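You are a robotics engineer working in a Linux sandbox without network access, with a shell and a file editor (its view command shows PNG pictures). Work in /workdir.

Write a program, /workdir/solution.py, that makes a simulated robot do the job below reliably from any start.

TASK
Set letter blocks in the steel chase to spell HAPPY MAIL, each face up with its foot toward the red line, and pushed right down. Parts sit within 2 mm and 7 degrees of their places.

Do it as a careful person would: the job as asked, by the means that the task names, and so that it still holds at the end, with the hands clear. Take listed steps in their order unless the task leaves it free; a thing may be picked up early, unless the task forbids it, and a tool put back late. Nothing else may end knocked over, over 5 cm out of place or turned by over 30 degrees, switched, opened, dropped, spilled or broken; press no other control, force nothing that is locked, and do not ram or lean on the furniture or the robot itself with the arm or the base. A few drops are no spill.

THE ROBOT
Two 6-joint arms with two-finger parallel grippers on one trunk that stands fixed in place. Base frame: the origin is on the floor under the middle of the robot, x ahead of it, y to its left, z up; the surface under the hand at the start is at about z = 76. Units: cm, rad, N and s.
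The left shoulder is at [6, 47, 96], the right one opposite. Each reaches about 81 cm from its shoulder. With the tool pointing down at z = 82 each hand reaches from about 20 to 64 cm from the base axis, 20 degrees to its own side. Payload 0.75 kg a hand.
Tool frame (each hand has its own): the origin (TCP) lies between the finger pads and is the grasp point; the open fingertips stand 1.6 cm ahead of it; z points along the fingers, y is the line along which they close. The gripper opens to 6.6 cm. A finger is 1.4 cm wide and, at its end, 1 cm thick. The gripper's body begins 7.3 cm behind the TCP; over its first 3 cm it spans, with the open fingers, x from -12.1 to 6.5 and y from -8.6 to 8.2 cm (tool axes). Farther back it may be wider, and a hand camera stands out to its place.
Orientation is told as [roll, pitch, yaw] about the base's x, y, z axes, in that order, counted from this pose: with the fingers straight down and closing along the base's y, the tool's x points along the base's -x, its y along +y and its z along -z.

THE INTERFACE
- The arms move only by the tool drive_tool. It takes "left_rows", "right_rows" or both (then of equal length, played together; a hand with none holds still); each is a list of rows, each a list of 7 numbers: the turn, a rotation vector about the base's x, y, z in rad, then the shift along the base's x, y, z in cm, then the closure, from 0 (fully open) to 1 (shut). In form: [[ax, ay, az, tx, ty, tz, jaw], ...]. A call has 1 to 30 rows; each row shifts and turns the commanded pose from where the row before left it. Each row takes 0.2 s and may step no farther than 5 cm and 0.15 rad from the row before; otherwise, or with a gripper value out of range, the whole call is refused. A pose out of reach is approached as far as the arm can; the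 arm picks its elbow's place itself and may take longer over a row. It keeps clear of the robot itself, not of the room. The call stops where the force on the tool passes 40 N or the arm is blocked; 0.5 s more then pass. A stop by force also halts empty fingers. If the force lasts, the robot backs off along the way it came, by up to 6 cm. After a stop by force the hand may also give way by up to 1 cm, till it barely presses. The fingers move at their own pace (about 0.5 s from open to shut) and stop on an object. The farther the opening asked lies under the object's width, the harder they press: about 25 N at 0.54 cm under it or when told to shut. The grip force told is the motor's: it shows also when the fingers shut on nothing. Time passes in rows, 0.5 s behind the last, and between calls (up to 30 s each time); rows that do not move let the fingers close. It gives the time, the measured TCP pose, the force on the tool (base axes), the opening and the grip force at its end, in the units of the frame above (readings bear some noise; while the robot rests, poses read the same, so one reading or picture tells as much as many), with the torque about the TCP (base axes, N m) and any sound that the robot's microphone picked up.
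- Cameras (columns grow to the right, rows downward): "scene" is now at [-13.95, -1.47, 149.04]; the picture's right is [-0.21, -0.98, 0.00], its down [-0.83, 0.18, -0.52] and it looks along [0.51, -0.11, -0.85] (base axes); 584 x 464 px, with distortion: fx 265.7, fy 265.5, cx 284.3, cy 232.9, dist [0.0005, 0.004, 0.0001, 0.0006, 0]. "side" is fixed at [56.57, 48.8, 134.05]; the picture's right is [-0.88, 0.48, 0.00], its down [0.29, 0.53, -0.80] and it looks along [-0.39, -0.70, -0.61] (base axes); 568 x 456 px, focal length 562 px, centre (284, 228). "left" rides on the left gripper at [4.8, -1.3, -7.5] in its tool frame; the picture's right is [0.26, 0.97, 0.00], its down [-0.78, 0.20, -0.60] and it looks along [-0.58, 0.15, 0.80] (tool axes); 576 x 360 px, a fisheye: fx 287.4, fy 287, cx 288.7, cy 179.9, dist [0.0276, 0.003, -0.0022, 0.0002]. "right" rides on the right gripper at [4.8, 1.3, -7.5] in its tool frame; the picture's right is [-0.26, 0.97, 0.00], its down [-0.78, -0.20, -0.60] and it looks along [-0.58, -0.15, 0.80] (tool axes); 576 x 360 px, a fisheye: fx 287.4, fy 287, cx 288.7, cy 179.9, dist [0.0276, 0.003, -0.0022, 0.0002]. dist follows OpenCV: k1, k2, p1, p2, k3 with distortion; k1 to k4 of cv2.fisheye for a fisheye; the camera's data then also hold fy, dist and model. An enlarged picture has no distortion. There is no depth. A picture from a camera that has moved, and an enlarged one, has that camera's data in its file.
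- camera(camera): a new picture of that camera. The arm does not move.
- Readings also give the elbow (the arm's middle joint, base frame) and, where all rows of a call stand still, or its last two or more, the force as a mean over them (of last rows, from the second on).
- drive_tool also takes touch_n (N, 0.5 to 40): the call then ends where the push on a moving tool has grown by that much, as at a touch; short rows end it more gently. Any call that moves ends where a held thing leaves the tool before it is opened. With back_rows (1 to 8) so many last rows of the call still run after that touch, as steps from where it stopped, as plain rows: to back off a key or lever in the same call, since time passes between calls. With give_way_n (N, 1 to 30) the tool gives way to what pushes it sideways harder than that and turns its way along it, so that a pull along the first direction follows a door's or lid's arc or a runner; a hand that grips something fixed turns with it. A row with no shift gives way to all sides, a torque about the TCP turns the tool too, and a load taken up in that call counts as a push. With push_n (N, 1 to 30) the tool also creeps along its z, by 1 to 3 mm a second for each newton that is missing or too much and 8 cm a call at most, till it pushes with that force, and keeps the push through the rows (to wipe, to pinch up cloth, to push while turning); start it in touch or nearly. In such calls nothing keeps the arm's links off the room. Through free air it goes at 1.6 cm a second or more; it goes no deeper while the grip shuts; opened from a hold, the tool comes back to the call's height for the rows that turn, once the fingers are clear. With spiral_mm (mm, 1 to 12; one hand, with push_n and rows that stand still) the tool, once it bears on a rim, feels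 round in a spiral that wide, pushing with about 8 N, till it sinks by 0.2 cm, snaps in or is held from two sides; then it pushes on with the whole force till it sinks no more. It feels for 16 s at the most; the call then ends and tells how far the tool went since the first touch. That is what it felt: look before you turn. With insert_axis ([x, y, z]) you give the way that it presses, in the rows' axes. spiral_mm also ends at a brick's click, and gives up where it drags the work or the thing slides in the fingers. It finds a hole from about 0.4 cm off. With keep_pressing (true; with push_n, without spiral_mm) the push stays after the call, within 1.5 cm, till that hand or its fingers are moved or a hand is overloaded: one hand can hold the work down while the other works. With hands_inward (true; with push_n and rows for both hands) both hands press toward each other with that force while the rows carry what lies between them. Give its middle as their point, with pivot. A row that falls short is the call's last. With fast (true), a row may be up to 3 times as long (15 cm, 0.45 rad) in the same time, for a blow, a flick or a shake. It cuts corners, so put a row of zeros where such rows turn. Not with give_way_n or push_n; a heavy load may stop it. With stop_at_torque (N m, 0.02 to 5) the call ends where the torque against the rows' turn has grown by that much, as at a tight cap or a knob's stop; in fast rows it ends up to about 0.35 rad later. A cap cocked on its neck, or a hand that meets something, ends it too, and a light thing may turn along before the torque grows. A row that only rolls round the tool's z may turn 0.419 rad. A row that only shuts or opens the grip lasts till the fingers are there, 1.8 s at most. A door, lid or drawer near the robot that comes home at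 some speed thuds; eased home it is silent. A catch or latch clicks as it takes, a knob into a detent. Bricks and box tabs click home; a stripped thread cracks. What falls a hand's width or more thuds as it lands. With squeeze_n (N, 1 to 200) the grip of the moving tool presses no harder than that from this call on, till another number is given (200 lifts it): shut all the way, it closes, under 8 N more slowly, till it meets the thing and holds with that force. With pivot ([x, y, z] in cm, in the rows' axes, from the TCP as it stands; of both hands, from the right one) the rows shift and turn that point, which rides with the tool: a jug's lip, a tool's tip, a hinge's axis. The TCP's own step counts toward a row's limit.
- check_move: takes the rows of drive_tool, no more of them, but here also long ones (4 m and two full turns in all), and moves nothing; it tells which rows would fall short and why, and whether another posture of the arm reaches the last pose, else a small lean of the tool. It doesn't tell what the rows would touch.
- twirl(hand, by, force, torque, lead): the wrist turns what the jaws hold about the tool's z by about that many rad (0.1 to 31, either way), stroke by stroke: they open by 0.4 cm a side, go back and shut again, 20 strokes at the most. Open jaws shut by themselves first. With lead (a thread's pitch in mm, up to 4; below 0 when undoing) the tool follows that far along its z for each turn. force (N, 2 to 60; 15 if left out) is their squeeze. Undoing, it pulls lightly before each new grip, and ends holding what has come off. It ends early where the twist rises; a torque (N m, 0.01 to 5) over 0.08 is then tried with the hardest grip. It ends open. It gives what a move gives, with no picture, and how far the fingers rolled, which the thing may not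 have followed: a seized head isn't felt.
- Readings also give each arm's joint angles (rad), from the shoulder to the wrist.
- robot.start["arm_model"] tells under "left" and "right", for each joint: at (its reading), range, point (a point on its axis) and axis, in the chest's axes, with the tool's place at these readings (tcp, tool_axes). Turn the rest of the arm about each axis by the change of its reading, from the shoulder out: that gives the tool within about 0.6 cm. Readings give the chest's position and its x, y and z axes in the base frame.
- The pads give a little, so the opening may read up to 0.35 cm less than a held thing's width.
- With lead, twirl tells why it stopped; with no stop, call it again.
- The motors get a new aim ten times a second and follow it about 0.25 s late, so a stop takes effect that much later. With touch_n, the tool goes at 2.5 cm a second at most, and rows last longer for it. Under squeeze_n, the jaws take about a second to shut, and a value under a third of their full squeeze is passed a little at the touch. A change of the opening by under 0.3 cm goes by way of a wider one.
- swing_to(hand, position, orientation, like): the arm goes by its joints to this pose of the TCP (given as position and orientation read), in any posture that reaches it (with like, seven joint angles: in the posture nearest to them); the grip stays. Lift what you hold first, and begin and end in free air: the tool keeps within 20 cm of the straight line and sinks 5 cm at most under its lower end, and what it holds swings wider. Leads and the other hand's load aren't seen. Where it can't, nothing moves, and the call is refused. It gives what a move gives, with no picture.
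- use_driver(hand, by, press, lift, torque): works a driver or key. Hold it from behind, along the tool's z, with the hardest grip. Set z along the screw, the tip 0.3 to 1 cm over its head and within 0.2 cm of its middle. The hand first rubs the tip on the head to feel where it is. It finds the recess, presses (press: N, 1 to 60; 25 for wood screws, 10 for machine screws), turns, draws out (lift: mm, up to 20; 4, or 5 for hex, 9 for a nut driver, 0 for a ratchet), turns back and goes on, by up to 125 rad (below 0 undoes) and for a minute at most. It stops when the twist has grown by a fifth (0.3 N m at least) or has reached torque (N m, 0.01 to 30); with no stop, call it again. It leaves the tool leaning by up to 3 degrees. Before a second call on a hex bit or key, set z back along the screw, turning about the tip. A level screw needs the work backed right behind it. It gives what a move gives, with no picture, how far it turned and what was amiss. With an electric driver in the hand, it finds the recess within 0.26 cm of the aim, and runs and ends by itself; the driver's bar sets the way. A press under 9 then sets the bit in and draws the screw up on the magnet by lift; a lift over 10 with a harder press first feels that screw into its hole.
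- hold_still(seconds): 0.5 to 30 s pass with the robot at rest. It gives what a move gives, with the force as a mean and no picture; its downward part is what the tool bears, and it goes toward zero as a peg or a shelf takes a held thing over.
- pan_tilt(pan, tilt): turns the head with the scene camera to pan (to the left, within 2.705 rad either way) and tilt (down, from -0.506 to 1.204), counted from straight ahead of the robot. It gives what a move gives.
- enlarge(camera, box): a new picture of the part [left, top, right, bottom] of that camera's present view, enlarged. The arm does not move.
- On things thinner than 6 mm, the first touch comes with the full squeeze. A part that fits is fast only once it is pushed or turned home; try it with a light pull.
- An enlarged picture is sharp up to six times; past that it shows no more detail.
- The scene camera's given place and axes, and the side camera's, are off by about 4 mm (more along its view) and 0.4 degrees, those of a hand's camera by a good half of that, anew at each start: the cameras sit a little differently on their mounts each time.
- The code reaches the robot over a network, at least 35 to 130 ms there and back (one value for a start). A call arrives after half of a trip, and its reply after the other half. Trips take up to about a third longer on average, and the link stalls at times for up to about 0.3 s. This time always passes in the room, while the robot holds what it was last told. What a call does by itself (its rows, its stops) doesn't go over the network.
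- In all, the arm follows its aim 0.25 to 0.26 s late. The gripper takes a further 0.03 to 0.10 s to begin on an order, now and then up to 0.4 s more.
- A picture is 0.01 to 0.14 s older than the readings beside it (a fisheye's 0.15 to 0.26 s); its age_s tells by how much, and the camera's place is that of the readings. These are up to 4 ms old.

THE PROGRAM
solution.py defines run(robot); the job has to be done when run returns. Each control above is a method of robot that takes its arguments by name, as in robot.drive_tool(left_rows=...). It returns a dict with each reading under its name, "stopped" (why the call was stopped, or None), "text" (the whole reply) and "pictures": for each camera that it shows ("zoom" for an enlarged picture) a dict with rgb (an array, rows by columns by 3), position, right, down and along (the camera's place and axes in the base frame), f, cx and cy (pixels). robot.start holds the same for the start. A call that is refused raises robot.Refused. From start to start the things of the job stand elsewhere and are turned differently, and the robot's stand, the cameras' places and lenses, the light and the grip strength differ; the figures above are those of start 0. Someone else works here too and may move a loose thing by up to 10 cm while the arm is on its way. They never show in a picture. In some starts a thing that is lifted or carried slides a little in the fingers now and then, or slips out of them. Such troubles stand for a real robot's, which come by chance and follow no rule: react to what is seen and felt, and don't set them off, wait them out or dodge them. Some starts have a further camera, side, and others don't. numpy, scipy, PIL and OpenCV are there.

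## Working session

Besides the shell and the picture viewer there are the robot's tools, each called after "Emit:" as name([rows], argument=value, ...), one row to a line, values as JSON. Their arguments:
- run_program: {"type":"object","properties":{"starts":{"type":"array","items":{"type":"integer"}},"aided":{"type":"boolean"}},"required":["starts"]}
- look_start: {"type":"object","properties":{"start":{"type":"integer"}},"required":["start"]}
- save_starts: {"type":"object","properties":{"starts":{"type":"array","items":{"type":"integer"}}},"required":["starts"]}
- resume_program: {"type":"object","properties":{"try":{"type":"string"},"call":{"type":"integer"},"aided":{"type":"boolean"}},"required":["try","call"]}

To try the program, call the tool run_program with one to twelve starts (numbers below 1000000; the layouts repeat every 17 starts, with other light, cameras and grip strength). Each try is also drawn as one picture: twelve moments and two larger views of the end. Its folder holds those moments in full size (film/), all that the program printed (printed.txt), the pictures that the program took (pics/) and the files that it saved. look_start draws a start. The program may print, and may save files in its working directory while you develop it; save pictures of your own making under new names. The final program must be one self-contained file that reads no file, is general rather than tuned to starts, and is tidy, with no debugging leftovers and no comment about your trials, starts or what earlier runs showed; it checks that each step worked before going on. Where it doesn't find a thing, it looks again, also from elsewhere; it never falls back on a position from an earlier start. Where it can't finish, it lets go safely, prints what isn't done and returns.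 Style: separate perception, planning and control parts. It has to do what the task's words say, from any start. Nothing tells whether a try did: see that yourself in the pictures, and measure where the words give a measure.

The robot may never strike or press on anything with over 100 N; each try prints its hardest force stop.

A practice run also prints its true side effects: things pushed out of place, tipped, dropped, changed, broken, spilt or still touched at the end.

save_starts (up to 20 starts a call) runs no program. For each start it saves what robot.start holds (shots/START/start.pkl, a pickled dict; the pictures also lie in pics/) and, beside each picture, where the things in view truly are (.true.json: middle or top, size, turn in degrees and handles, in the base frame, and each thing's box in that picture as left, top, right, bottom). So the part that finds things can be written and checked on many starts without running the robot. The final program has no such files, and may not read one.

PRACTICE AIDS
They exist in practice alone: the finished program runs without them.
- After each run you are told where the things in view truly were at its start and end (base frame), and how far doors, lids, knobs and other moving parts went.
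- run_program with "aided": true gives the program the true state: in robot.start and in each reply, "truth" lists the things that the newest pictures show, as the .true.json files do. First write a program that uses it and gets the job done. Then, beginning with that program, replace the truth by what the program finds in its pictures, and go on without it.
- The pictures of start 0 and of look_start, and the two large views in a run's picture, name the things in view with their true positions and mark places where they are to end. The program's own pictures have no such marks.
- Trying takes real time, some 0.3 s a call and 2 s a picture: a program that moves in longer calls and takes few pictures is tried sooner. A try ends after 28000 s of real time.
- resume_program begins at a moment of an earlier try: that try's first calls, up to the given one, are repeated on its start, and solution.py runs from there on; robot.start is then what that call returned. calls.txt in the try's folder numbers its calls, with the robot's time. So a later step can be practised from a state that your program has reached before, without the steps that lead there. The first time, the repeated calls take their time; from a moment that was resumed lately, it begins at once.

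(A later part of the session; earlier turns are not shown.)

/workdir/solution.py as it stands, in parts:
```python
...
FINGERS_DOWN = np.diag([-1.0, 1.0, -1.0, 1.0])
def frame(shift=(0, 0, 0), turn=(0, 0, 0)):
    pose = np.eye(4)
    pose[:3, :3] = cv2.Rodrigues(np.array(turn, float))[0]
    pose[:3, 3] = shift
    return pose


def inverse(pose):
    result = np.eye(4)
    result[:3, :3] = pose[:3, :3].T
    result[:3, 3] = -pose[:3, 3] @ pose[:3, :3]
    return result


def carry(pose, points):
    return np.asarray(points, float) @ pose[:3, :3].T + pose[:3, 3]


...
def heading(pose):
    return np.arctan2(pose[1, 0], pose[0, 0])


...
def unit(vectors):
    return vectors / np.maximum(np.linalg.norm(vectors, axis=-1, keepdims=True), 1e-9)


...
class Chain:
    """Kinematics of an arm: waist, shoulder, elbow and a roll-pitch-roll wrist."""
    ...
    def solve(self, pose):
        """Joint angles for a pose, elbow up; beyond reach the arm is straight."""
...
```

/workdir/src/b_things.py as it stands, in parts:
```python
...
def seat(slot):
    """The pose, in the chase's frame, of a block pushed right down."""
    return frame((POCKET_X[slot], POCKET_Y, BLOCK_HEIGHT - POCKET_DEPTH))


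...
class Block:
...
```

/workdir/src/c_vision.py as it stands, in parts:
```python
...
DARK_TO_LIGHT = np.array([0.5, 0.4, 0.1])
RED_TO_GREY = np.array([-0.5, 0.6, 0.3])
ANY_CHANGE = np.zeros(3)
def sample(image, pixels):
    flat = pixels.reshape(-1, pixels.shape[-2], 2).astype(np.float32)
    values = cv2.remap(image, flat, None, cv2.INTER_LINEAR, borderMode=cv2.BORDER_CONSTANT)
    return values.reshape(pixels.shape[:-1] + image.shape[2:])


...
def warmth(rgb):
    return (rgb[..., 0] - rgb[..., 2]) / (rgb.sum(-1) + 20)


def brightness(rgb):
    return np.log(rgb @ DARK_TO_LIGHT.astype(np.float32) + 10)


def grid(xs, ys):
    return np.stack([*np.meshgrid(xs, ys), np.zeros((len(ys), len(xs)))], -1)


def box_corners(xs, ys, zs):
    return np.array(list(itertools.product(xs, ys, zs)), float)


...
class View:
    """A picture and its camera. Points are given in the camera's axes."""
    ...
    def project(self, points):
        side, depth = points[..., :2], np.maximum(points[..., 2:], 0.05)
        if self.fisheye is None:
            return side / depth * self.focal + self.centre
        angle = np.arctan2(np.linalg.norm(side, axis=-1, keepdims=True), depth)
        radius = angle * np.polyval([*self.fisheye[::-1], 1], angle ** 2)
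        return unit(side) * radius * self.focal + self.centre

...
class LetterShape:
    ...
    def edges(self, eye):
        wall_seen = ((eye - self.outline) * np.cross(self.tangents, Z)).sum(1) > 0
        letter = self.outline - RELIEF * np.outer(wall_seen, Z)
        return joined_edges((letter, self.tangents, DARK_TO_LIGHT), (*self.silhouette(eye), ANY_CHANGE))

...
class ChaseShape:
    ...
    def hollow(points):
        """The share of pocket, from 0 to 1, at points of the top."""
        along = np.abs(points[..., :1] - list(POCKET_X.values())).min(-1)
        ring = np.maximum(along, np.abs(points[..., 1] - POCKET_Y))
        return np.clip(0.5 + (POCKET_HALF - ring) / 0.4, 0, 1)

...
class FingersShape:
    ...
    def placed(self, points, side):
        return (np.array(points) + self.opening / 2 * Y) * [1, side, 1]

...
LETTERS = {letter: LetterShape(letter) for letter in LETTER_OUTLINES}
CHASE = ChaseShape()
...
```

View /workdir/pics/a.png

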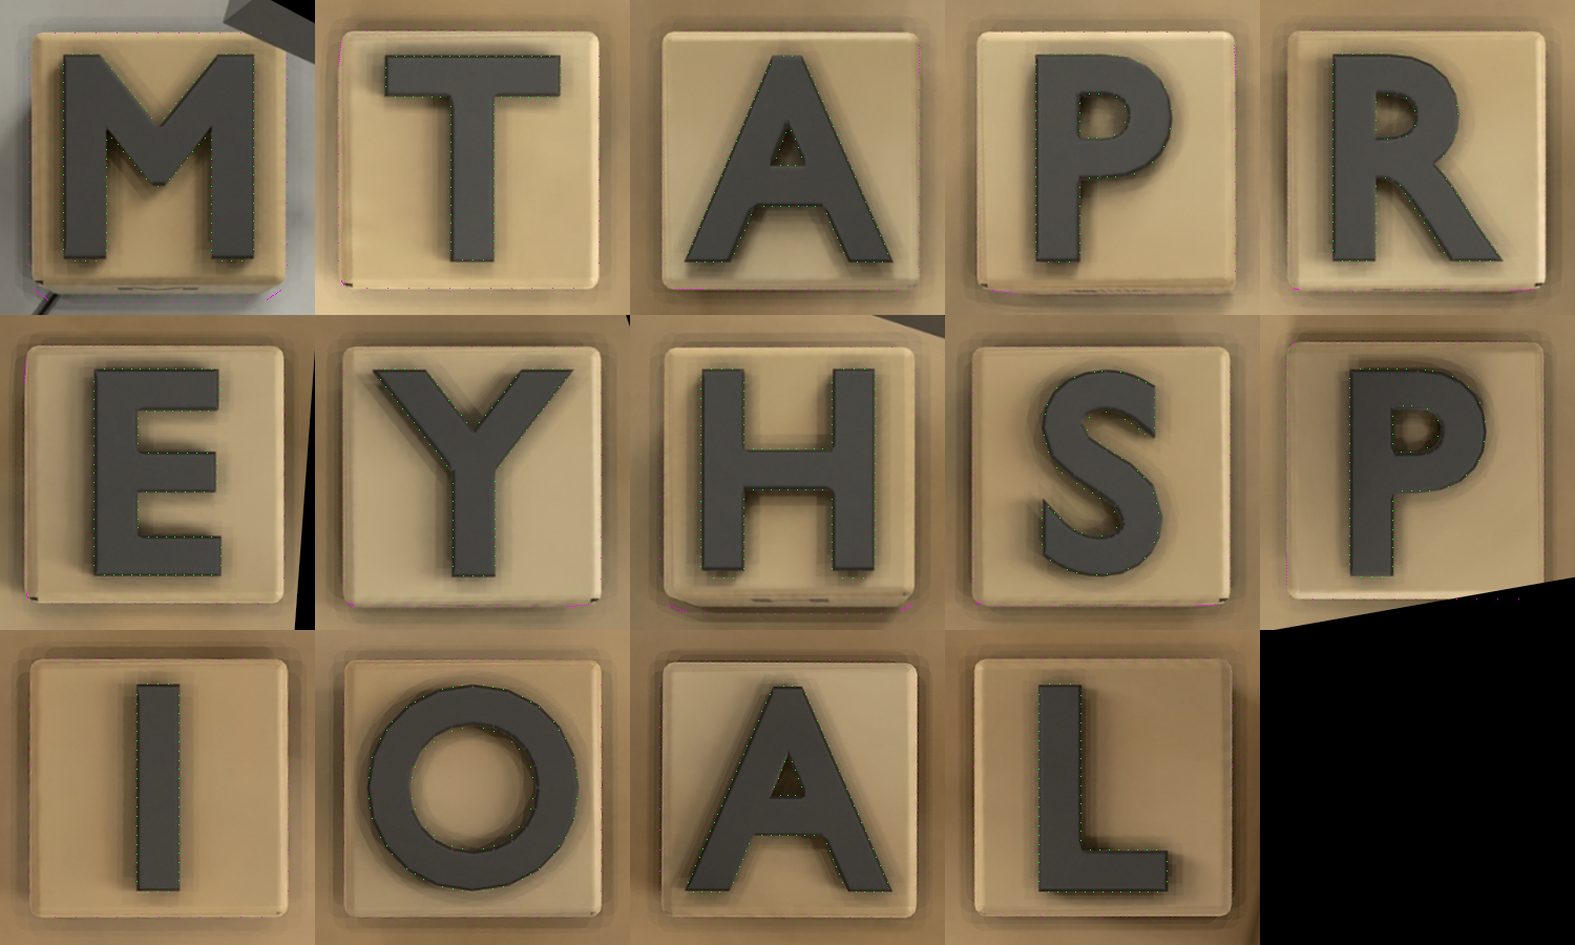

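```bash
cd /workdir; python3 - <<'E'
s=open('/workdir/src/c_vision.py').read()
s=s.replace('''RED_TO_GREY =''','''INK_TO_WOOD = np.array([0.9, 0.1, -0.5])
RED_TO_GREY =''')
s=s.replace("(letter, self.tangents, DARK_TO_LIGHT)","(letter, self.tangents, INK_TO_WOOD)")
open('/workdir/src/c_vision.py','w').write(s)
E
cat > src/d_survey.py <<'E'

# ======================================================================
# Perception: the table as the head's camera shows it
# ======================================================================

@dataclass
class Scene:
    chase: np.ndarray
    tray: np.ndarray
    loose: list
    placed: dict

    def floor(self, point):
        """The height of what a block at this point stands on."""
        if self.tray is not None and within(self.tray, TRAY_HALF, point):
            return TABLE_Z + TRAY_FLOOR
        return TABLE_Z + CHASE_HEIGHT * within(self.chase, CHASE_HALF, point)


def within(pose, half, point):
    return bool((np.abs(carry(inverse(pose), point)[:2]) < half).all())


def zoom_boxes(view, count=3):
    """Overlapping parts of a picture that together cover the work area."""
    corners = box_corners(WORK_AREA[:2], WORK_AREA[2:], [TABLE_Z + BLOCK_HEIGHT])
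    pixels = view.project(carry(inverse(view.pose), corners))
    (left, top), (right, bottom) = np.maximum(pixels.min(0), 0), np.minimum(pixels.max(0), view.rgb.shape[1::-1])
    width = (right - left) / (count - 0.3)
    return [[int(x), int(top), int(x + width), int(bottom)] for x in np.linspace(left, right - width, count)]


class Plan:
    """The work area redrawn from straight above, true to scale at one height."""

    STEP = 0.08

    def __init__(self, views, height):
        self.height = height
        self.origin = np.array(WORK_AREA[::2])
        points = grid(np.arange(*WORK_AREA[:2], self.STEP), np.arange(*WORK_AREA[2:], self.STEP)) + height * Z
        self.rgb = np.full(points.shape, 100, np.float32)
        for view in views:
            colours, shown = view.colours(carry(inverse(view.pose), points))
            self.rgb[shown] = colours[shown]

    def read(self, image, points):
        return sample(image, (points[..., :2] - self.origin) / self.STEP)

    def find_plate(self, half, drawings):
        """The pose at which (feature, drawing) pairs of a large flat thing match best, and that match."""
        centre, reach, yaws = np.mean(np.reshape(WORK_AREA, (2, 2)), 1), 32.0, np.radians(np.arange(-180, 180, 3))
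        for step in (0.3, 0.1):
            images = [gaussian_filter(feature(self.rgb), 0.7 * step / self.STEP) for feature, _ in drawings]
            own = grid(*[step * np.arange(-round(h / step), round(h / step) + 1) for h in half])
            templates = [cv2.GaussianBlur(draw(own).astype(np.float32), (0, 0), 0.7) for _, draw in drawings]
            field = grid(*[step * np.arange(-round((h + reach) / step), round((h + reach) / step) + 1) for h in half])
            best = (-1, None)
            for yaw in yaws:
                points = carry(frame((*centre, self.height), yaw * Z), field)
                match = np.mean([steady_match(self.read(image, points), template)
                                 for image, template in zip(images, templates)], 0)
                row, column = np.unravel_index(match.argmax(), match.shape)
                if match.max() > best[0]:
                    best = (match.max(), frame(points[row + len(own) // 2, column + own.shape[1] // 2], yaw * Z))
            centre, reach, yaws = best[1][:2, 3], 0.8, heading(best[1]) + np.radians(np.arange(-3, 3.1, 0.25))
        return best[1], best[0]

    def ink_spots(self):
        """Places where something dark and narrow lies on wood."""
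        light = gaussian_filter(self.rgb @ DARK_TO_LIGHT.astype(np.float32), 0.7)
        closed = cv2.morphologyEx(light, cv2.MORPH_CLOSE, np.ones((11, 11)))
        ink = gaussian_filter(np.maximum(1 - light / (closed + 5) - 0.25, 0), 0.5 / self.STEP)
        wood = gaussian_filter(warmth(self.rgb), 0.5 / self.STEP)
        rows, columns = np.nonzero((ink == cv2.dilate(ink, np.ones((15, 15)))) & (ink > 0.015) & (wood > 0.03))
        return np.c_[columns, rows] * self.STEP + self.origin

    def find_letters(self):
        """The letters that face up, as (match, letter, pose), the surest first."""
        image = gaussian_filter(brightness(self.rgb), 0.5)
        face = LETTERS["I"].patterns[0][1]
        drawings = np.array([shape.patterns[0][2] for shape in LETTERS.values()])
        drawings = unit(drawings - drawings.mean(1, keepdims=True))
        found = []
        for spot in self.ink_spots():
            yaws = np.radians(np.arange(0, 360, 10))
            for shifts in (np.linspace(-0.72, 0.72, 13), np.linspace(-0.12, 0.12, 7)):
                tried = box_corners(spot[0] + shifts, spot[1] + shifts, yaws)
                points = (tried[:, 0] + 1j * tried[:, 1])[:, None] + np.outer(np.exp(1j * tried[:, 2]), face @ [1, 1j, 0])
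                seen = self.read(image, np.stack([points.real, points.imag], -1))
                match = unit(seen - seen.mean(1, keepdims=True)) @ drawings.T
                best, letter = np.unravel_index(match.argmax(), match.shape)
                spot, yaws = tried[best, :2], tried[best, 2] + np.radians(np.arange(-8, 9, 2))
            pose = frame((*spot, self.height), tried[best, 2] * Z)
            bare = self.read(warmth(self.rgb), carry(pose, face))[drawings[letter] > 0]
            if np.percentile(bare, 20) > 0.05 and seen[best].std() > 0.12:
                found.append((match.max(), list(LETTERS)[letter], pose))
        return sorted(found, key=lambda item: -item[0])


def steady_match(image, template):
    """Correlation with a template at each place; low where the image is nearly even."""
    match = cv2.matchTemplate(image, template, cv2.TM_CCOEFF_NORMED)
    product = cv2.matchTemplate(image, template, cv2.TM_CCOEFF) / template.size / template.std()
    return np.where(product > 0.003, match, 0)


def read_scene(views):
    """The chase, the tray and the blocks in the head camera's pictures; None without the chase."""
    chase, match = Plan(views, TABLE_Z + CHASE_HEIGHT).find_plate(
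        (CHASE_HALF[0], 1.9), [(brightness, lambda points: -CHASE.hollow(points)), (redness, CHASE.red)])
    if match < 0.4:
        return None
    tray, match = Plan(views, TABLE_Z + TRAY_FLOOR).find_plate(
        np.add(TRAY_HALF, 1.5), [(warmth, lambda points: (np.abs(points[..., :2]) < TRAY_HALF).all(-1))])
    scene = Scene(chase, tray if match > 0.5 else None, [], {})
    eye = views[0].pose[:3, 3]
    blocks = []
    for match, letter, pose in Plan(views, TABLE_Z + TRAY_FLOOR + BLOCK_HEIGHT).find_letters():
        if match > 0.7 and all(np.linalg.norm(pose[:2, 3] - b.pose[:2, 3]) > 1.7 for b in blocks):
            blocks.append(Block(letter, pose, foot_known=letter not in "HI"))
    for block in blocks:
        slots = [slot for slot in POCKET_X if within(chase @ seat(slot), (0.5, 0.5), block.pose[:3, 3])]
        if slots:
            scene.placed[slots[0]] = block
        else:
            ray = block.pose[:3, 3] - eye
            block.pose[:3, 3] = eye + ray * (scene.floor(block.pose[:3, 3]) + BLOCK_HEIGHT - eye[2]) / ray[2]
            scene.loose.append(block)
    return scene

E
cat > dev/x2.py <<'E'

def run(robot):
    import pickle
    for side,y in(('left',45),('right',-45)):
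        K=Chain(robot.start,side); q=K.solve(frame([32,y,104])@FINGERS_DOWN)
        robot.swing_to(hand=side,position=[32,y,104],orientation=[0,0,0],like=np.insert(q,2,0).tolist())
    robot.pan_tilt(pan=0,tilt=0.98)
    r=robot.camera(camera='scene'); w=r['pictures']['scene']; B=zoom_boxes(View(w)); print(B)
    P=[robot.enlarge(camera='scene',box=b)['pictures']['zoom'] for b in B]
    pickle.dump((w,P,r['truth']),open('log.pkl','wb'))
E
cat src/[a-d]_*.py dev/x2.py > solution.py; python3 -c "exec(open('solution.py').read())"
```

```text
(no output)
```

Emit:
run_program(starts=[17,19,21,22,23,25], aided=true)

```text
start 17: the program ran to its end; ended at 5 s after 7 calls; force stops 0; side effects: none; picture: runs/009_start17/film.png
truly, at the start (base frame, cm): letter h block middle [44.0, -6.0, 77.6], turned -94.0 degrees; letter a block middle [39.0, -17.0, 77.6], turned 175.0 degrees; letter p block middle [38.5, -0.6, 77.6], turned -1.0 degrees; letter p block middle [43.9, -15.4, 77.6], turned -89.0 degrees; letter y block middle [36.6, -6.6, 77.6], turned -162.0 degrees; letter m block middle [32.5, -35.7, 77.2], turned -93.0 degrees; letter a block middle [44.5, 11.0, 77.6], turned -151.0 degrees; letter i block middle [43.7, 4.8, 77.6], turned -88.0 degrees; letter l block middle [38.1, 9.9, 77.6], turned -81.0 degrees; letter o block middle [38.3, 4.6, 77.6], turned -93.0 degrees; letter e block middle [38.8, -11.4, 77.6], turned -76.0 degrees; steel chase middle [29.2, -9.0, 76.7], turned -90.0 degrees; letter r block middle [44.2, -11.5, 77.6], turned -99.0 degrees; letter t block middle [44.5, -22.1, 77.6], turned -79.0 degrees; type tray middle [41.3, -6.1, 76.5], turned -88.0 degrees; letter s block middle [43.9, -0.7, 77.6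], turned -99.0 degrees
truly, at the end (base frame, cm): letter h block middle [44.0, -6.0, 77.6], turned -94.0 degrees; letter a block middle [39.0, -17.0, 77.6], turned 175.0 degrees; letter p block middle [38.5, -0.6, 77.6], turned -1.0 degrees; letter p block middle [43.9, -15.4, 77.6], turned -89.0 degrees; letter y block middle [36.6, -6.6, 77.6], turned -162.0 degrees; letter m block middle [32.5, -35.7, 77.2], turned -93.0 degrees; letter a block middle [44.5, 11.0, 77.6], turned -151.0 degrees; letter i block middle [43.7, 4.8, 77.6], turned -88.0 degrees; letter l block middle [38.1, 9.9, 77.6], turned -81.0 degrees; letter t block middle [44.5, -22.1, 77.6], turned -79.0 degrees; black card strip middle [57.3, -37.5, 76.0]; patterned paper strip middle [59.8, -45.2, 76.1]; card scrap middle [54.5, -23.5, 76.0], turned -76.0 degrees; letter e block middle [38.8, -11.4, 77.6], turned -76.0 degrees; letter r block middle [44.2, -11.5, 77.6], turned -99.0 degrees; steel chase middle [29.2, -9.0, 76.7], turned -90.0 degrees
[[168, 179, 263, 270], [249, 179, 344, 270], [330, 179, 426, 270]]

start 19: the program ran to its end; ended at 5 s after 7 calls; force stops 0; side effects: none; picture: runs/009_start19/film.png
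truly, at the start (base frame, cm): letter h block middle [49.3, -4.0, 77.6], turned -95.0 degrees; letter a block middle [43.9, -14.9, 77.6], turned 174.0 degrees; letter p block middle [43.3, 0.2, 77.6], turned 12.0 degrees; letter p block middle [49.3, -14.9, 77.6], turned 99.0 degrees; letter y block middle [43.9, -4.0, 77.6], turned -101.0 degrees; letter m block middle [32.0, -23.7, 77.2], turned -22.0 degrees; letter a block middle [48.1, 13.7, 77.6], turned 38.0 degrees; letter i block middle [51.2, 7.0, 77.6], turned -113.0 degrees; letter l block middle [41.8, 14.7, 77.6], turned -9.0 degrees; steel chase middle [34.2, -4.0, 76.7], turned -90.0 degrees; letter e block middle [43.9, -9.2, 77.6], turned -78.0 degrees; letter r block middle [49.3, -9.6, 77.6], turned -100.0 degrees; type tray middle [46.6, -4.0, 76.5], turned -90.0 degrees; letter t block middle [49.3, -20.1, 77.6], turned -81.0 degrees; letter s block middle [49.3, 1.3, 77.6], turned -101.0 degrees; letter o block middle [43.9, 6.8, 77.6], turned -95.0 degrees
truly, at the end (base frame, cm): letter h block middle [49.3, -4.0, 77.6], turned -95.0 degrees; letter a block middle [43.9, -14.9, 77.6], turned 174.0 degrees; letter p block middle [43.3, 0.2, 77.6], turned 12.0 degrees; letter p block middle [49.3, -14.9, 77.6], turned 99.0 degrees; letter y block middle [43.9, -4.0, 77.6], turned -101.0 degrees; letter m block middle [32.0, -23.7, 77.2], turned -22.0 degrees; letter a block middle [48.1, 13.7, 77.6], turned 38.0 degrees; letter i block middle [51.2, 7.0, 77.6], turned -113.0 degrees; letter l block middle [41.8, 14.7, 77.6], turned -9.0 degrees; letter t block middle [49.3, -20.1, 77.6], turned -81.0 degrees; black card strip middle [62.3, -32.5, 76.0]; patterned paper strip middle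 [64.9, -40.2, 76.1]
[[167, 178, 263, 270], [249, 178, 345, 270], [331, 178, 427, 270]]

start 21: the program ran to its end; ended at 5 s after 7 calls; force stops 0; side effects: none; picture: runs/009_start21/film.png
truly, at the start (base frame, cm): letter h block middle [42.8, -9.5, 77.6], turned 45.0 degrees; letter a block middle [38.9, -19.9, 77.6], turned 174.0 degrees; letter p block middle [38.9, -3.4, 77.6], turned -3.0 degrees; letter p block middle [44.3, -19.9, 77.6], turned 99.0 degrees; letter y block middle [38.9, -9.0, 77.6], turned -101.0 degrees; letter m block middle [30.7, -36.9, 77.2], turned -158.0 degrees; letter a block middle [42.6, 8.8, 77.6], turned 145.0 degrees; letter i block middle [43.7, 0.6, 77.6], turned -24.0 degrees; letter l block middle [37.2, 9.6, 77.6], turned -13.0 degrees; letter o block middle [38.9, 1.8, 77.6], turned -95.0 degrees; gift tag middle [55.0, 8.0, 76.0], turned 12.0 degrees; letter s block middle [44.3, -3.7, 77.6], turned -101.0 degrees; gift tag middle [54.0, 0.0, 76.0], turned -5.0 degrees; letter e block middle [38.9, -14.2, 77.6], turned -78.0 degrees; steel chase middle [29.2, -9.0, 76.7], turned -90.0 degrees; type tray middle [41.6, -9.0, 76.5], turned -90.0 degrees
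truly, at the end (base frame, cm): letter h block middle [42.8, -9.5, 77.6], turned 45.0 degrees; letter a block middle [38.9, -19.9, 77.6], turned 174.0 degrees; letter p block middle [38.9, -3.4, 77.6], turned -3.0 degrees; letter p block middle [44.3, -19.9, 77.6], turned 99.0 degrees; letter y block middle [38.9, -9.0, 77.6], turned -101.0 degrees; letter m block middle [30.7, -36.9, 77.2], turned -158.0 degrees; letter a block middle [42.6, 8.8, 77.6], turned 145.0 degrees; letter i block middle [43.7, 0.6, 77.6], turned -24.0 degrees; letter l block middle [37.2, 9.6, 77.6], turned -13.0 degrees; letter t block middle [44.3, -25.1, 77.6], turned -81.0 degrees; black card strip middle [57.3, -37.5, 76.0]; patterned paper strip middle [59.8, -45.2, 76.1]; letter e block middle [38.9, -14.2, 77.6], turned -78.0 degrees; card scrap middle [54.5, -23.5, 76.0], turned -76.0 degrees; letter r block middle [44.3, -14.6, 77.6], turned -100.0 degrees; letter scale tare button middle [65.4, 52.5, 77.9], slid to -0.0 (shut 0.0, open 0.2)
truly, parts that move: letter scale tare button slides from 0 (shut) to 2 (open) mm: -0 at the start, -0 to -0 on the way, -0 at the end
[[162, 176, 262, 273], [247, 176, 348, 273], [333, 176, 433, 273]]

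start 22: the program ran to its end; ended at 5 s after 7 calls; force stops 0; side effects: none; picture: runs/009_start22/film.png
truly, at the start (base frame, cm): letter h block middle [48.1, 3.6, 77.6], turned -10.0 degrees; letter a block middle [43.7, -6.9, 77.6], turned 175.0 degrees; letter p block middle [43.4, 9.6, 77.6], turned -2.0 degrees; letter p block middle [49.1, -6.8, 77.6], turned 100.0 degrees; letter y block middle [43.5, 4.0, 77.6], turned -100.0 degrees; letter m block middle [42.4, -13.6, 77.6], turned 54.0 degrees; letter a block middle [47.5, 22.5, 77.6], turned -117.0 degrees; letter i block middle [48.6, 14.9, 77.6], turned -89.0 degrees; letter l block middle [43.1, 20.1, 77.6], turned -81.0 degrees; steel chase middle [34.2, 1.0, 76.7], turned -90.0 degrees; letter e block middle [43.6, -1.2, 77.6], turned -77.0 degrees; letter o block middle [43.2, 14.8, 77.6], turned -94.0 degrees; letter r block middle [49.0, -1.4, 77.6], turned -99.0 degrees; letter t block middle [49.2, -12.0, 77.6], turned -79.0 degrees; type tray middle [46.2, 4.0, 76.5], turned -89.0 degrees; letter s block middle [48.8, 9.4, 77.6], turned -99.0 degrees
truly, at the end (base frame, cm): letter h block middle [48.1, 3.6, 77.6], turned -10.0 degrees; letter a block middle [43.7, -6.9, 77.6], turned 175.0 degrees; letter p block middle [43.4, 9.6, 77.6], turned -2.0 degrees; letter p block middle [49.1, -6.8, 77.6], turned 100.0 degrees; letter y block middle [43.5, 4.0, 77.6], turned -100.0 degrees; letter m block middle [42.4, -13.6, 77.6], turned 54.0 degrees; letter a block middle [47.5, 22.5, 77.6], turned -117.0 degrees; letter i block middle [48.6, 14.9, 77.6], turned -89.0 degrees; letter l block middle [43.1, 20.1, 77.6], turned -81.0 degrees; letter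 o block middle [43.2, 14.8, 77.6], turned -94.0 degrees; patterned paper strip middle [64.9, -35.2, 76.1]; black card strip middle [62.3, -27.5, 76.0]
[[158, 174, 261, 274], [246, 174, 349, 274], [334, 174, 437, 274]]

start 23: the program ran to its end; ended at 5 s after 7 calls; force stops 0; side effects: none; picture: runs/009_start23/film.png
truly, at the start (base frame, cm): letter h block middle [43.5, -10.7, 77.6], turned 31.0 degrees; letter a block middle [39.1, -19.8, 77.6], turned 174.0 degrees; letter p block middle [39.0, -1.9, 77.6], turned -3.0 degrees; letter p block middle [44.5, -19.8, 77.6], turned 99.0 degrees; letter y block middle [39.1, -8.9, 77.6], turned -101.0 degrees; letter m block middle [33.7, -31.8, 77.2], turned 98.0 degrees; letter a block middle [46.8, 5.2, 77.6], turned 170.0 degrees; letter i block middle [47.1, 1.5, 77.6], turned -180.0 degrees; letter l block middle [39.1, 9.6, 77.6], turned -131.0 degrees; letter e block middle [39.1, -14.1, 77.6], turned -78.0 degrees; letter r block middle [44.5, -14.5, 77.6], turned -100.0 degrees; letter o block middle [39.1, 1.9, 77.6], turned -95.0 degrees; letter t block middle [44.5, -25.0, 77.6], turned -80.0 degrees; type tray middle [41.8, -8.9, 76.5], turned -90.0 degrees; steel chase middle [29.2, -9.0, 76.7], turned -90.0 degrees; letter s block middle [44.5, -3.6, 77.6], turned -100.0 degrees
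truly, at the end (base frame, cm): letter h block middle [43.5, -10.7, 77.6], turned 31.0 degrees; letter a block middle [39.1, -19.8, 77.6], turned 174.0 degrees; letter p block middle [39.0, -1.9, 77.6], turned -3.0 degrees; letter p block middle [44.5, -19.8, 77.6], turned 99.0 degrees; letter y block middle [39.1, -8.9, 77.6], turned -101.0 degrees; letter m block middle [33.7, -31.8, 77.2], turned 98.0 degrees; letter a block middle [46.8, 5.2, 77.6], turned 170.0 degrees; letter i block middle [47.1, 1.5, 77.6], turned -180.0 degrees; letter l block middle [39.1, 9.6, 77.6], turned -131.0 degrees; letter t block middle [44.5, -25.0, 77.6], turned -80.0 degrees; black card strip middle [57.3, -37.5, 76.0]; patterned paper strip middle [59.8, -45.2, 76.1]; letter e block middle [39.1, -14.1, 77.6], turned -78.0 degrees; card scrap middle [54.5, -23.5, 76.0], turned -76.0 degrees; letter r block middle [44.5, -14.5, 77.6], turned -100.0 degrees; letter scale tare button middle [65.4, 52.5, 77.9], slid to -0.0 (shut 0.0, open 0.2)
truly, parts that move: letter scale tare button slides from 0 (shut) to 2 (open) mm: -0 at the start, -0 to -0 on the way, -0 at the end
[[142, 167, 259, 280], [241, 167, 358, 280], [341, 167, 458, 280]]

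start 25: the program ran to its end; ended at 6 s after 7 calls; force stops 0; side effects: none; picture: runs/009_start25/film.png
truly, at the start (base frame, cm): letter h block middle [44.3, 1.0, 77.6], turned -95.0 degrees; letter a block middle [38.9, -9.9, 77.6], turned 174.0 degrees; letter p block middle [37.0, 6.6, 77.6], turned 82.0 degrees; letter p block middle [44.3, -9.9, 77.6], turned 99.0 degrees; letter y block middle [37.9, 2.0, 77.6], turned 78.0 degrees; letter m block middle [29.5, -27.8, 77.2], turned 106.0 degrees; letter a block middle [45.5, 15.0, 77.6], turned -106.0 degrees; letter i block middle [44.4, 10.2, 77.6], turned -27.0 degrees; letter l block middle [37.6, 18.5, 77.6], turned -126.0 degrees; steel chase middle [29.2, 1.0, 76.7], turned -90.0 degrees; letter e block middle [38.9, -4.2, 77.6], turned -78.0 degrees; letter r block middle [44.3, -4.6, 77.6], turned -100.0 degrees; type tray middle [41.6, 1.0, 76.5], turned -90.0 degrees; letter o block middle [38.9, 11.8, 77.6], turned -95.0 degrees; letter s block middle [44.3, 6.3, 77.6], turned -101.0 degrees; letter t block middle [44.3, -15.1, 77.6], turned -81.0 degrees
truly, at the end (base frame, cm): letter h block middle [44.3, 1.0, 77.6], turned -95.0 degrees; letter a block middle [38.9, -9.9, 77.6], turned 174.0 degrees; letter p block middle [37.0, 6.6, 77.6], turned 82.0 degrees; letter p block middle [44.3, -9.9, 77.6], turned 99.0 degrees; letter y block middle [37.9, 2.0, 77.6], turned 78.0 degrees; letter m block middle [29.5, -27.8, 77.2], turned 106.0 degrees; letter a block middle [45.5, 15.0, 77.6], turned -106.0 degrees; letter i block middle [44.4, 10.2, 77.6], turned -27.0 degrees; letter l block middle [37.6, 18.5, 77.6], turned -126.0 degrees; patterned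 paper strip middle [59.9, -35.2, 76.1]; black card strip middle [57.3, -27.5, 76.0]; letter t block middle [44.3, -15.1, 77.6], turned -81.0 degrees; letter o block middle [38.9, 11.8, 77.6], turned -95.0 degrees; gift tag middle [55.0, 18.0, 76.0], turned 12.0 degrees
[[159, 175, 262, 273], [246, 175, 349, 273], [334, 175, 436, 273]]
```

```bash
cd /workdir && ls -la . src dev runs && cat src/a_geometry.py src/b_things.py
```

```text
.:
total 72
drwxr-xr-x  8 agent agent  4096 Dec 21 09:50 .
drwxr-xr-x 22 root  root   4096 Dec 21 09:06 ..
drwxr-xr-x  2 agent agent  4096 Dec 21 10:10 dev
-rw-r--r--  1 agent agent   458 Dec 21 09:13 mont.py
drwxr-xr-x  2 agent agent  4096 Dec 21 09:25 pics
drwxr-xr-x 18 agent agent  4096 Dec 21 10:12 runs
drwxr-xr-x 19 agent agent  4096 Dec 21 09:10 shots
-rw-r--r--  1 agent agent 29262 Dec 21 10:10 solution.py
drwxr-xr-x  2 agent agent  4096 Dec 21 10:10 src
drwxr-xr-x  3 agent agent  4096 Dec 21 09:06 start0
-rw-r--r--  1 agent agent   895 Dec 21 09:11 summ.py

dev:
total 13716
drwxr-xr-x 2 agent agent     4096 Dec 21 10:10 .
drwxr-xr-x 8 agent agent     4096 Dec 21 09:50 ..
-rw-r--r-- 1 agent agent      761 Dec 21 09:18 an1.py
-rw-r--r-- 1 agent agent      716 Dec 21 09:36 an2.py
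-rw-r--r-- 1 agent agent      642 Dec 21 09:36 an3.py
-rw-r--r-- 1 agent agent      872 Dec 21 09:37 an4.py
-rw-r--r-- 1 agent agent     1479 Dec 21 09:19 cam.py
-rw-r--r-- 1 agent agent     3322 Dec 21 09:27 chase14.pkl
-rw-r--r-- 1 agent agent     3322 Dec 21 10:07 chase14b.pkl
-rw-r--r-- 1 agent agent     1897 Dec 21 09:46 fing.pkl
-rw-r--r-- 1 agent agent     2985 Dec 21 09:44 fing.py
-rw-r--r-- 1 agent agent     4672 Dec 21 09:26 fit0.py
-rw-r--r-- 1 agent agent     2207 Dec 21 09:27 gl0.py
-rw-r--r-- 1 agent agent     1290 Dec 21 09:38 gl1.py
-rw-r--r-- 1 agent agent      745 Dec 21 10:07 gl2.py
-rw-r--r-- 1 agent agent     1554 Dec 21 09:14 kin.py
-rw-r--r-- 1 agent agent     1289 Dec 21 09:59 lib.py
-rw-r--r-- 1 agent agent     1082 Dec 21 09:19 simple.py
-rw-r--r-- 1 agent agent     1534 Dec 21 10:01 t1.py
-rw-r--r-- 1 agent agent     1705 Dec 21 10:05 t2.py
-rw-r--r-- 1 agent agent     1185 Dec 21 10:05 t3.py
-rw-r--r-- 1 agent agent 13942140 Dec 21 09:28 top14.pkl
-rw-r--r-- 1 agent agent      749 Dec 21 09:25 util.py
-rw-r--r-- 1 agent agent     1047 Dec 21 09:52 x1.py
-rw-r--r-- 1 agent agent      523 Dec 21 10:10 x2.py

runs:
total 72
drwxr-xr-x 18 agent agent 4096 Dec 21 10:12 .
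drwxr-xr-x  8 agent agent 4096 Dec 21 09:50 ..
drwxr-xr-x  3 agent agent 4096 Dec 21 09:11 002_start1
drwxr-xr-x  4 agent agent 4096 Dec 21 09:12 003_start0
drwxr-xr-x  4 agent agent 4096 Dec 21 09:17 004_start0
drwxr-xr-x  4 agent agent 4096 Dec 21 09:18 004_start1
drwxr-xr-x  4 agent agent 4096 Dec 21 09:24 005_start14
drwxr-xr-x  4 agent agent 4096 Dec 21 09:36 006_start22
drwxr-xr-x  4 agent agent 4096 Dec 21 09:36 006_start39
drwxr-xr-x  4 agent agent 4096 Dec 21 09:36 006_start5
drwxr-xr-x  4 agent agent 4096 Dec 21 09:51 007_start0
drwxr-xr-x  4 agent agent 4096 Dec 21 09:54 008_start0
drwxr-xr-x  4 agent agent 4096 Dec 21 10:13 009_start17
drwxr-xr-x  4 agent agent 4096 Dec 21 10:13 009_start19
drwxr-xr-x  4 agent agent 4096 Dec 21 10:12 009_start21
drwxr-xr-x  4 agent agent 4096 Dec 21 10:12 009_start22
drwxr-xr-x  4 agent agent 4096 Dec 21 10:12 009_start23
drwxr-xr-x  4 agent agent 4096 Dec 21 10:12 009_start25

src:
total 44
drwxr-xr-x 2 agent agent  4096 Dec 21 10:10 .
drwxr-xr-x 8 agent agent  4096 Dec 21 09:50 ..
-rw-r--r-- 1 agent agent  4243 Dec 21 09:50 a_geometry.py
-rw-r--r-- 1 agent agent  3203 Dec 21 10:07 b_things.py
-rw-r--r-- 1 agent agent 14327 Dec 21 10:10 c_vision.py
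-rw-r--r-- 1 agent agent  6966 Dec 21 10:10 d_survey.py
"""Sets letter blocks into the steel chase so that they spell HAPPY MAIL.

Lengths are in cm and angles in rad. A pose is a 4 x 4 matrix.
"""
import itertools
from dataclasses import dataclass

import cv2
import numpy as np
from scipy.ndimage import gaussian_filter, map_coordinates
from scipy.spatial.transform import Rotation

# ======================================================================
# Geometry
# ======================================================================

X, Y, Z = np.eye(3)
FINGERS_DOWN = np.diag([-1.0, 1.0, -1.0, 1.0])


def frame(shift=(0, 0, 0), turn=(0, 0, 0)):
    pose = np.eye(4)
    pose[:3, :3] = cv2.Rodrigues(np.array(turn, float))[0]
    pose[:3, 3] = shift
    return pose


def inverse(pose):
    result = np.eye(4)
    result[:3, :3] = pose[:3, :3].T
    result[:3, 3] = -pose[:3, 3] @ pose[:3, :3]
    return result


def carry(pose, points):
    return np.asarray(points, float) @ pose[:3, :3].T + pose[:3, 3]


def turn_of(matrix):
    return Rotation.from_matrix(matrix[:3, :3]).as_rotvec()


def nudged(pose, step):
    """The pose shifted by step[:3] and turned by step[3:], in its own axes."""
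    return pose @ frame(step[:3], step[3:])


def step_to(pose, other):
    """The step with which nudged() takes the pose to the other."""
    change = inverse(pose) @ other
    return np.r_[change[:3, 3], turn_of(change)]


def raised(pose, height):
    return frame(height * Z) @ pose


def heading(pose):
    return np.arctan2(pose[1, 0], pose[0, 0])


def wrap(angle):
    return (angle + np.pi) % (2 * np.pi) - np.pi


def unit(vectors):
    return vectors / np.maximum(np.linalg.norm(vectors, axis=-1, keepdims=True), 1e-9)


def tool_reading(reply, side):
    turn = Rotation.from_euler("xyz", reply[side + "_orientation"]).as_rotvec()
    return frame(reply[side + "_position"], turn) @ FINGERS_DOWN


class Chain:
    """Kinematics of an arm: waist, shoulder, elbow and a roll-pitch-roll wrist."""

    JOINTS = [0, 1, 3, 4, 5, 6]

    def __init__(self, start, side):
        model = start["arm_model"][side]
        points = np.array(model["point"])[self.JOINTS]
        angles = np.array(model["at"])[self.JOINTS]
        self.limits = np.array(model["range"])[self.JOINTS]
        self.shoulder = start["chest position"] + points[1] @ np.array(start["chest axes"])
        upper = points[2] - points[1]
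        self.upper = np.linalg.norm(upper)
        self.crank = np.arctan2(upper[:2] @ [np.cos(angles[0]), np.sin(angles[0])], upper[2]) - angles[1]
        self.fore = np.linalg.norm(points[4] - points[2])
        self.hand = np.linalg.norm(model["tcp"] - points[4])

    def reach(self, q):
        """Level distances from the shoulder to the elbow and to the wrist."""
        elbow = self.upper * np.sin(q[1] + self.crank)
        return elbow, elbow + self.fore * np.sin(q[1] + q[2])

    def pose(self, q):
        out = self.reach(q)[1]
        up = self.upper * np.cos(q[1] + self.crank) + self.fore * np.cos(q[1] + q[2])
        wrist = self.shoulder + [out * np.cos(q[0]), out * np.sin(q[0]), up]
        return (frame(wrist, q[0] * Z) @ frame(turn=(q[1] + q[2]) * Y) @ frame(turn=q[3] * Z)
                @ frame(turn=q[4] * Y) @ frame(self.hand * Z, q[5] * Z))

    def stretch(self, pose):
        """Distance from the shoulder to the wrist, as a share of the greatest."""
        return np.linalg.norm(carry(pose, -self.hand * Z) - self.shoulder) / (self.upper + self.fore)

    def solve(self, pose):
        """Joint angles for a pose, elbow up; beyond reach the arm is straight."""
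        arm = carry(pose, -self.hand * Z) - self.shoulder
        waist = np.arctan2(arm[1], arm[0])
        cosine = (arm @ arm - self.upper ** 2 - self.fore ** 2) / (2 * self.upper * self.fore)
        bend = np.arccos(np.clip(cosine, -1, 1))
        upper = (np.arctan2(np.hypot(arm[0], arm[1]), arm[2])
                 - np.arctan2(self.fore * np.sin(bend), self.upper + self.fore * np.cos(bend)))
        w = (frame(turn=waist * Z) @ frame(turn=(upper + bend) * Y)).T @ pose
        return np.array([waist, upper - self.crank, bend + self.crank, np.arctan2(w[1, 2], w[0, 2]),
                         np.arccos(np.clip(w[2, 2], -1, 1)), np.arctan2(w[2, 1], -w[2, 0])])


# ======================================================================
# The things of the job
# ======================================================================

TEXT = "HAPPY MAIL"
TABLE_Z = 76.0
WORK_AREA = (20.0, 60.0, -44.0, 36.0)

# A block's frame lies in the middle of its letter's face, y toward the letter's head.
BLOCK_HALF, BLOCK_HEIGHT, BLOCK_ROUNDING, RELIEF = 1.0, 2.3, 0.08, 0.14

# The chase's frame lies in the middle of its top, x along the text, y away from the red line.
CHASE_HALF, CHASE_HEIGHT = (13.75, 2.9), 1.4
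POCKET_Y, POCKET_DEPTH, POCKET_HALF, MOUTH_HALF = 0.6, 1.0, 1.03, 1.13
POCKET_X = {slot: (slot - 4.5) * 2.45 for slot, letter in enumerate(TEXT) if letter != " "}
LINE_Y, LINE_HALF = -1.2, (12.42, 0.067)

TRAY_HALF, TRAY_FLOOR, TRAY_RIM = (20.5, 6.75), 0.4, 1.1

# Outlines of the raised letters as x y pairs in 0.01 cm; a hole follows after a bar.
LETTER_OUTLINES = {
    "A": "-11 78 11 78 79 -79 45 -79 27 -36 -27 -36 -45 -79 -79 -79 | 0 28 13 -6 -13 -6",
    "E": "-48 79 48 79 48 49 -15 49 -15 15 45 15 45 -14 -15 -14 -15 -49 48 -49 48 -78 -48 -78",
    "H": "-66 79 -34 79 -34 18 34 18 34 79 66 79 66 -79 34 -79 34 -11 -34 -11 -34 -79 -66 -79",
    "I": "-16 79 16 79 16 -79 -16 -79",
    "L": "-49 79 -17 79 -17 -48 49 -48 49 -79 -49 -79",
    "M": "-72 -77 -72 79 -44 79 0 25 45 79 73 79 73 -77 41 -77 41 23 4 -20 -4 -20 -40 23 -40 -77",
    "O": "81 0 75 31 57 57 31 74 0 80 -31 74 -57 57 -75 31 -81 0 -75 -31 -57 -57 -31 -74 0 -80 31 -74 57 -57 75 -31"
         " | 49 0 42 24 24 42 0 49 -24 42 -42 24 -49 0 -42 -24 -24 -42 0 -49 24 -42 42 -24",
    "P": "-51 79 0 79 20 77 33 71 44 60 50 47 52 32 49 16 43 4 30 -8 16 -13 -19 -14 -19 -79 -51 -79"
         " | -19 51 3 51 15 45 19 33 15 21 3 15 -19 15",
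    "R": "-65 79 -20 80 -5 78 10 72 22 62 29 47 31 26 26 10 14 -4 64 -78 25 -78 -17 -14 -32 -14 -32 -78 -65 -78"
         " | -32 50 -14 50 -3 44 0 32 -4 20 -14 14 -32 14",
    "S": "6 78 -13 76 -30 70 -40 59 -46 38 -40 10 -26 -3 5 -22 14 -35 8 -47 -10 -49 -28 -40 -46 -20 -46 -61 -34 -71"
         " -12 -78 12 -76 27 -70 37 -60 44 -38 37 -8 21 7 -9 27 -15 39 -5 49 12 47 39 27 39 65 21 75",
    "T": "-66 78 66 78 66 48 16 48 16 -78 -16 -78 -16 48 -66 48",
    "Y": "-75 79 -36 79 0 32 38 79 76 79 17 1 17 -78 -15 -78 -15 1",
}

# A finger in the tool's axes, y counted outward from its inner face.
FULL_OPENING, FINGERTIP_X, FINGERTIP_Z = 6.6, 0.35, 1.64
FINGER_EDGES = [((0.65, 0.0, 1.64), (0.0, 0.0, 1.64)),
                ((-0.25, 0.02, 1.36), (-2.18, 0.55, -4.0)),
                ((1.47, 1.54, -1.5), (0.9, 0.37, 1.29))]
FINGER_BLADE = [(0.85, 0, 1.64), (-0.15, 0, 1.64), (0.85, 0.26, 1.6), (-0.15, 0.26, 1.6),
                (2.0, 2.6, -4.1), (2.1, 0.5, -3.9), (-2.2, 0.55, -4.0), (-2.2, 2.6, -4.0)]
FINGER_KNUCKLE = [(x, y, z) for y in (0.6, 1.7, 2.8)
                  for x, z in ((2.1, -3.8), (2.8, -4.4), (3.05, -4.9), (2.8, -5.8), (-1.0, -7.0), (-2.2, -4.0))]


def seat(slot):
    """The pose, in the chase's frame, of a block pushed right down."""
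    return frame((POCKET_X[slot], POCKET_Y, BLOCK_HEIGHT - POCKET_DEPTH))


@dataclass(eq=False)
class Block:
    letter: str
    pose: np.ndarray
    foot_known: bool = True
```

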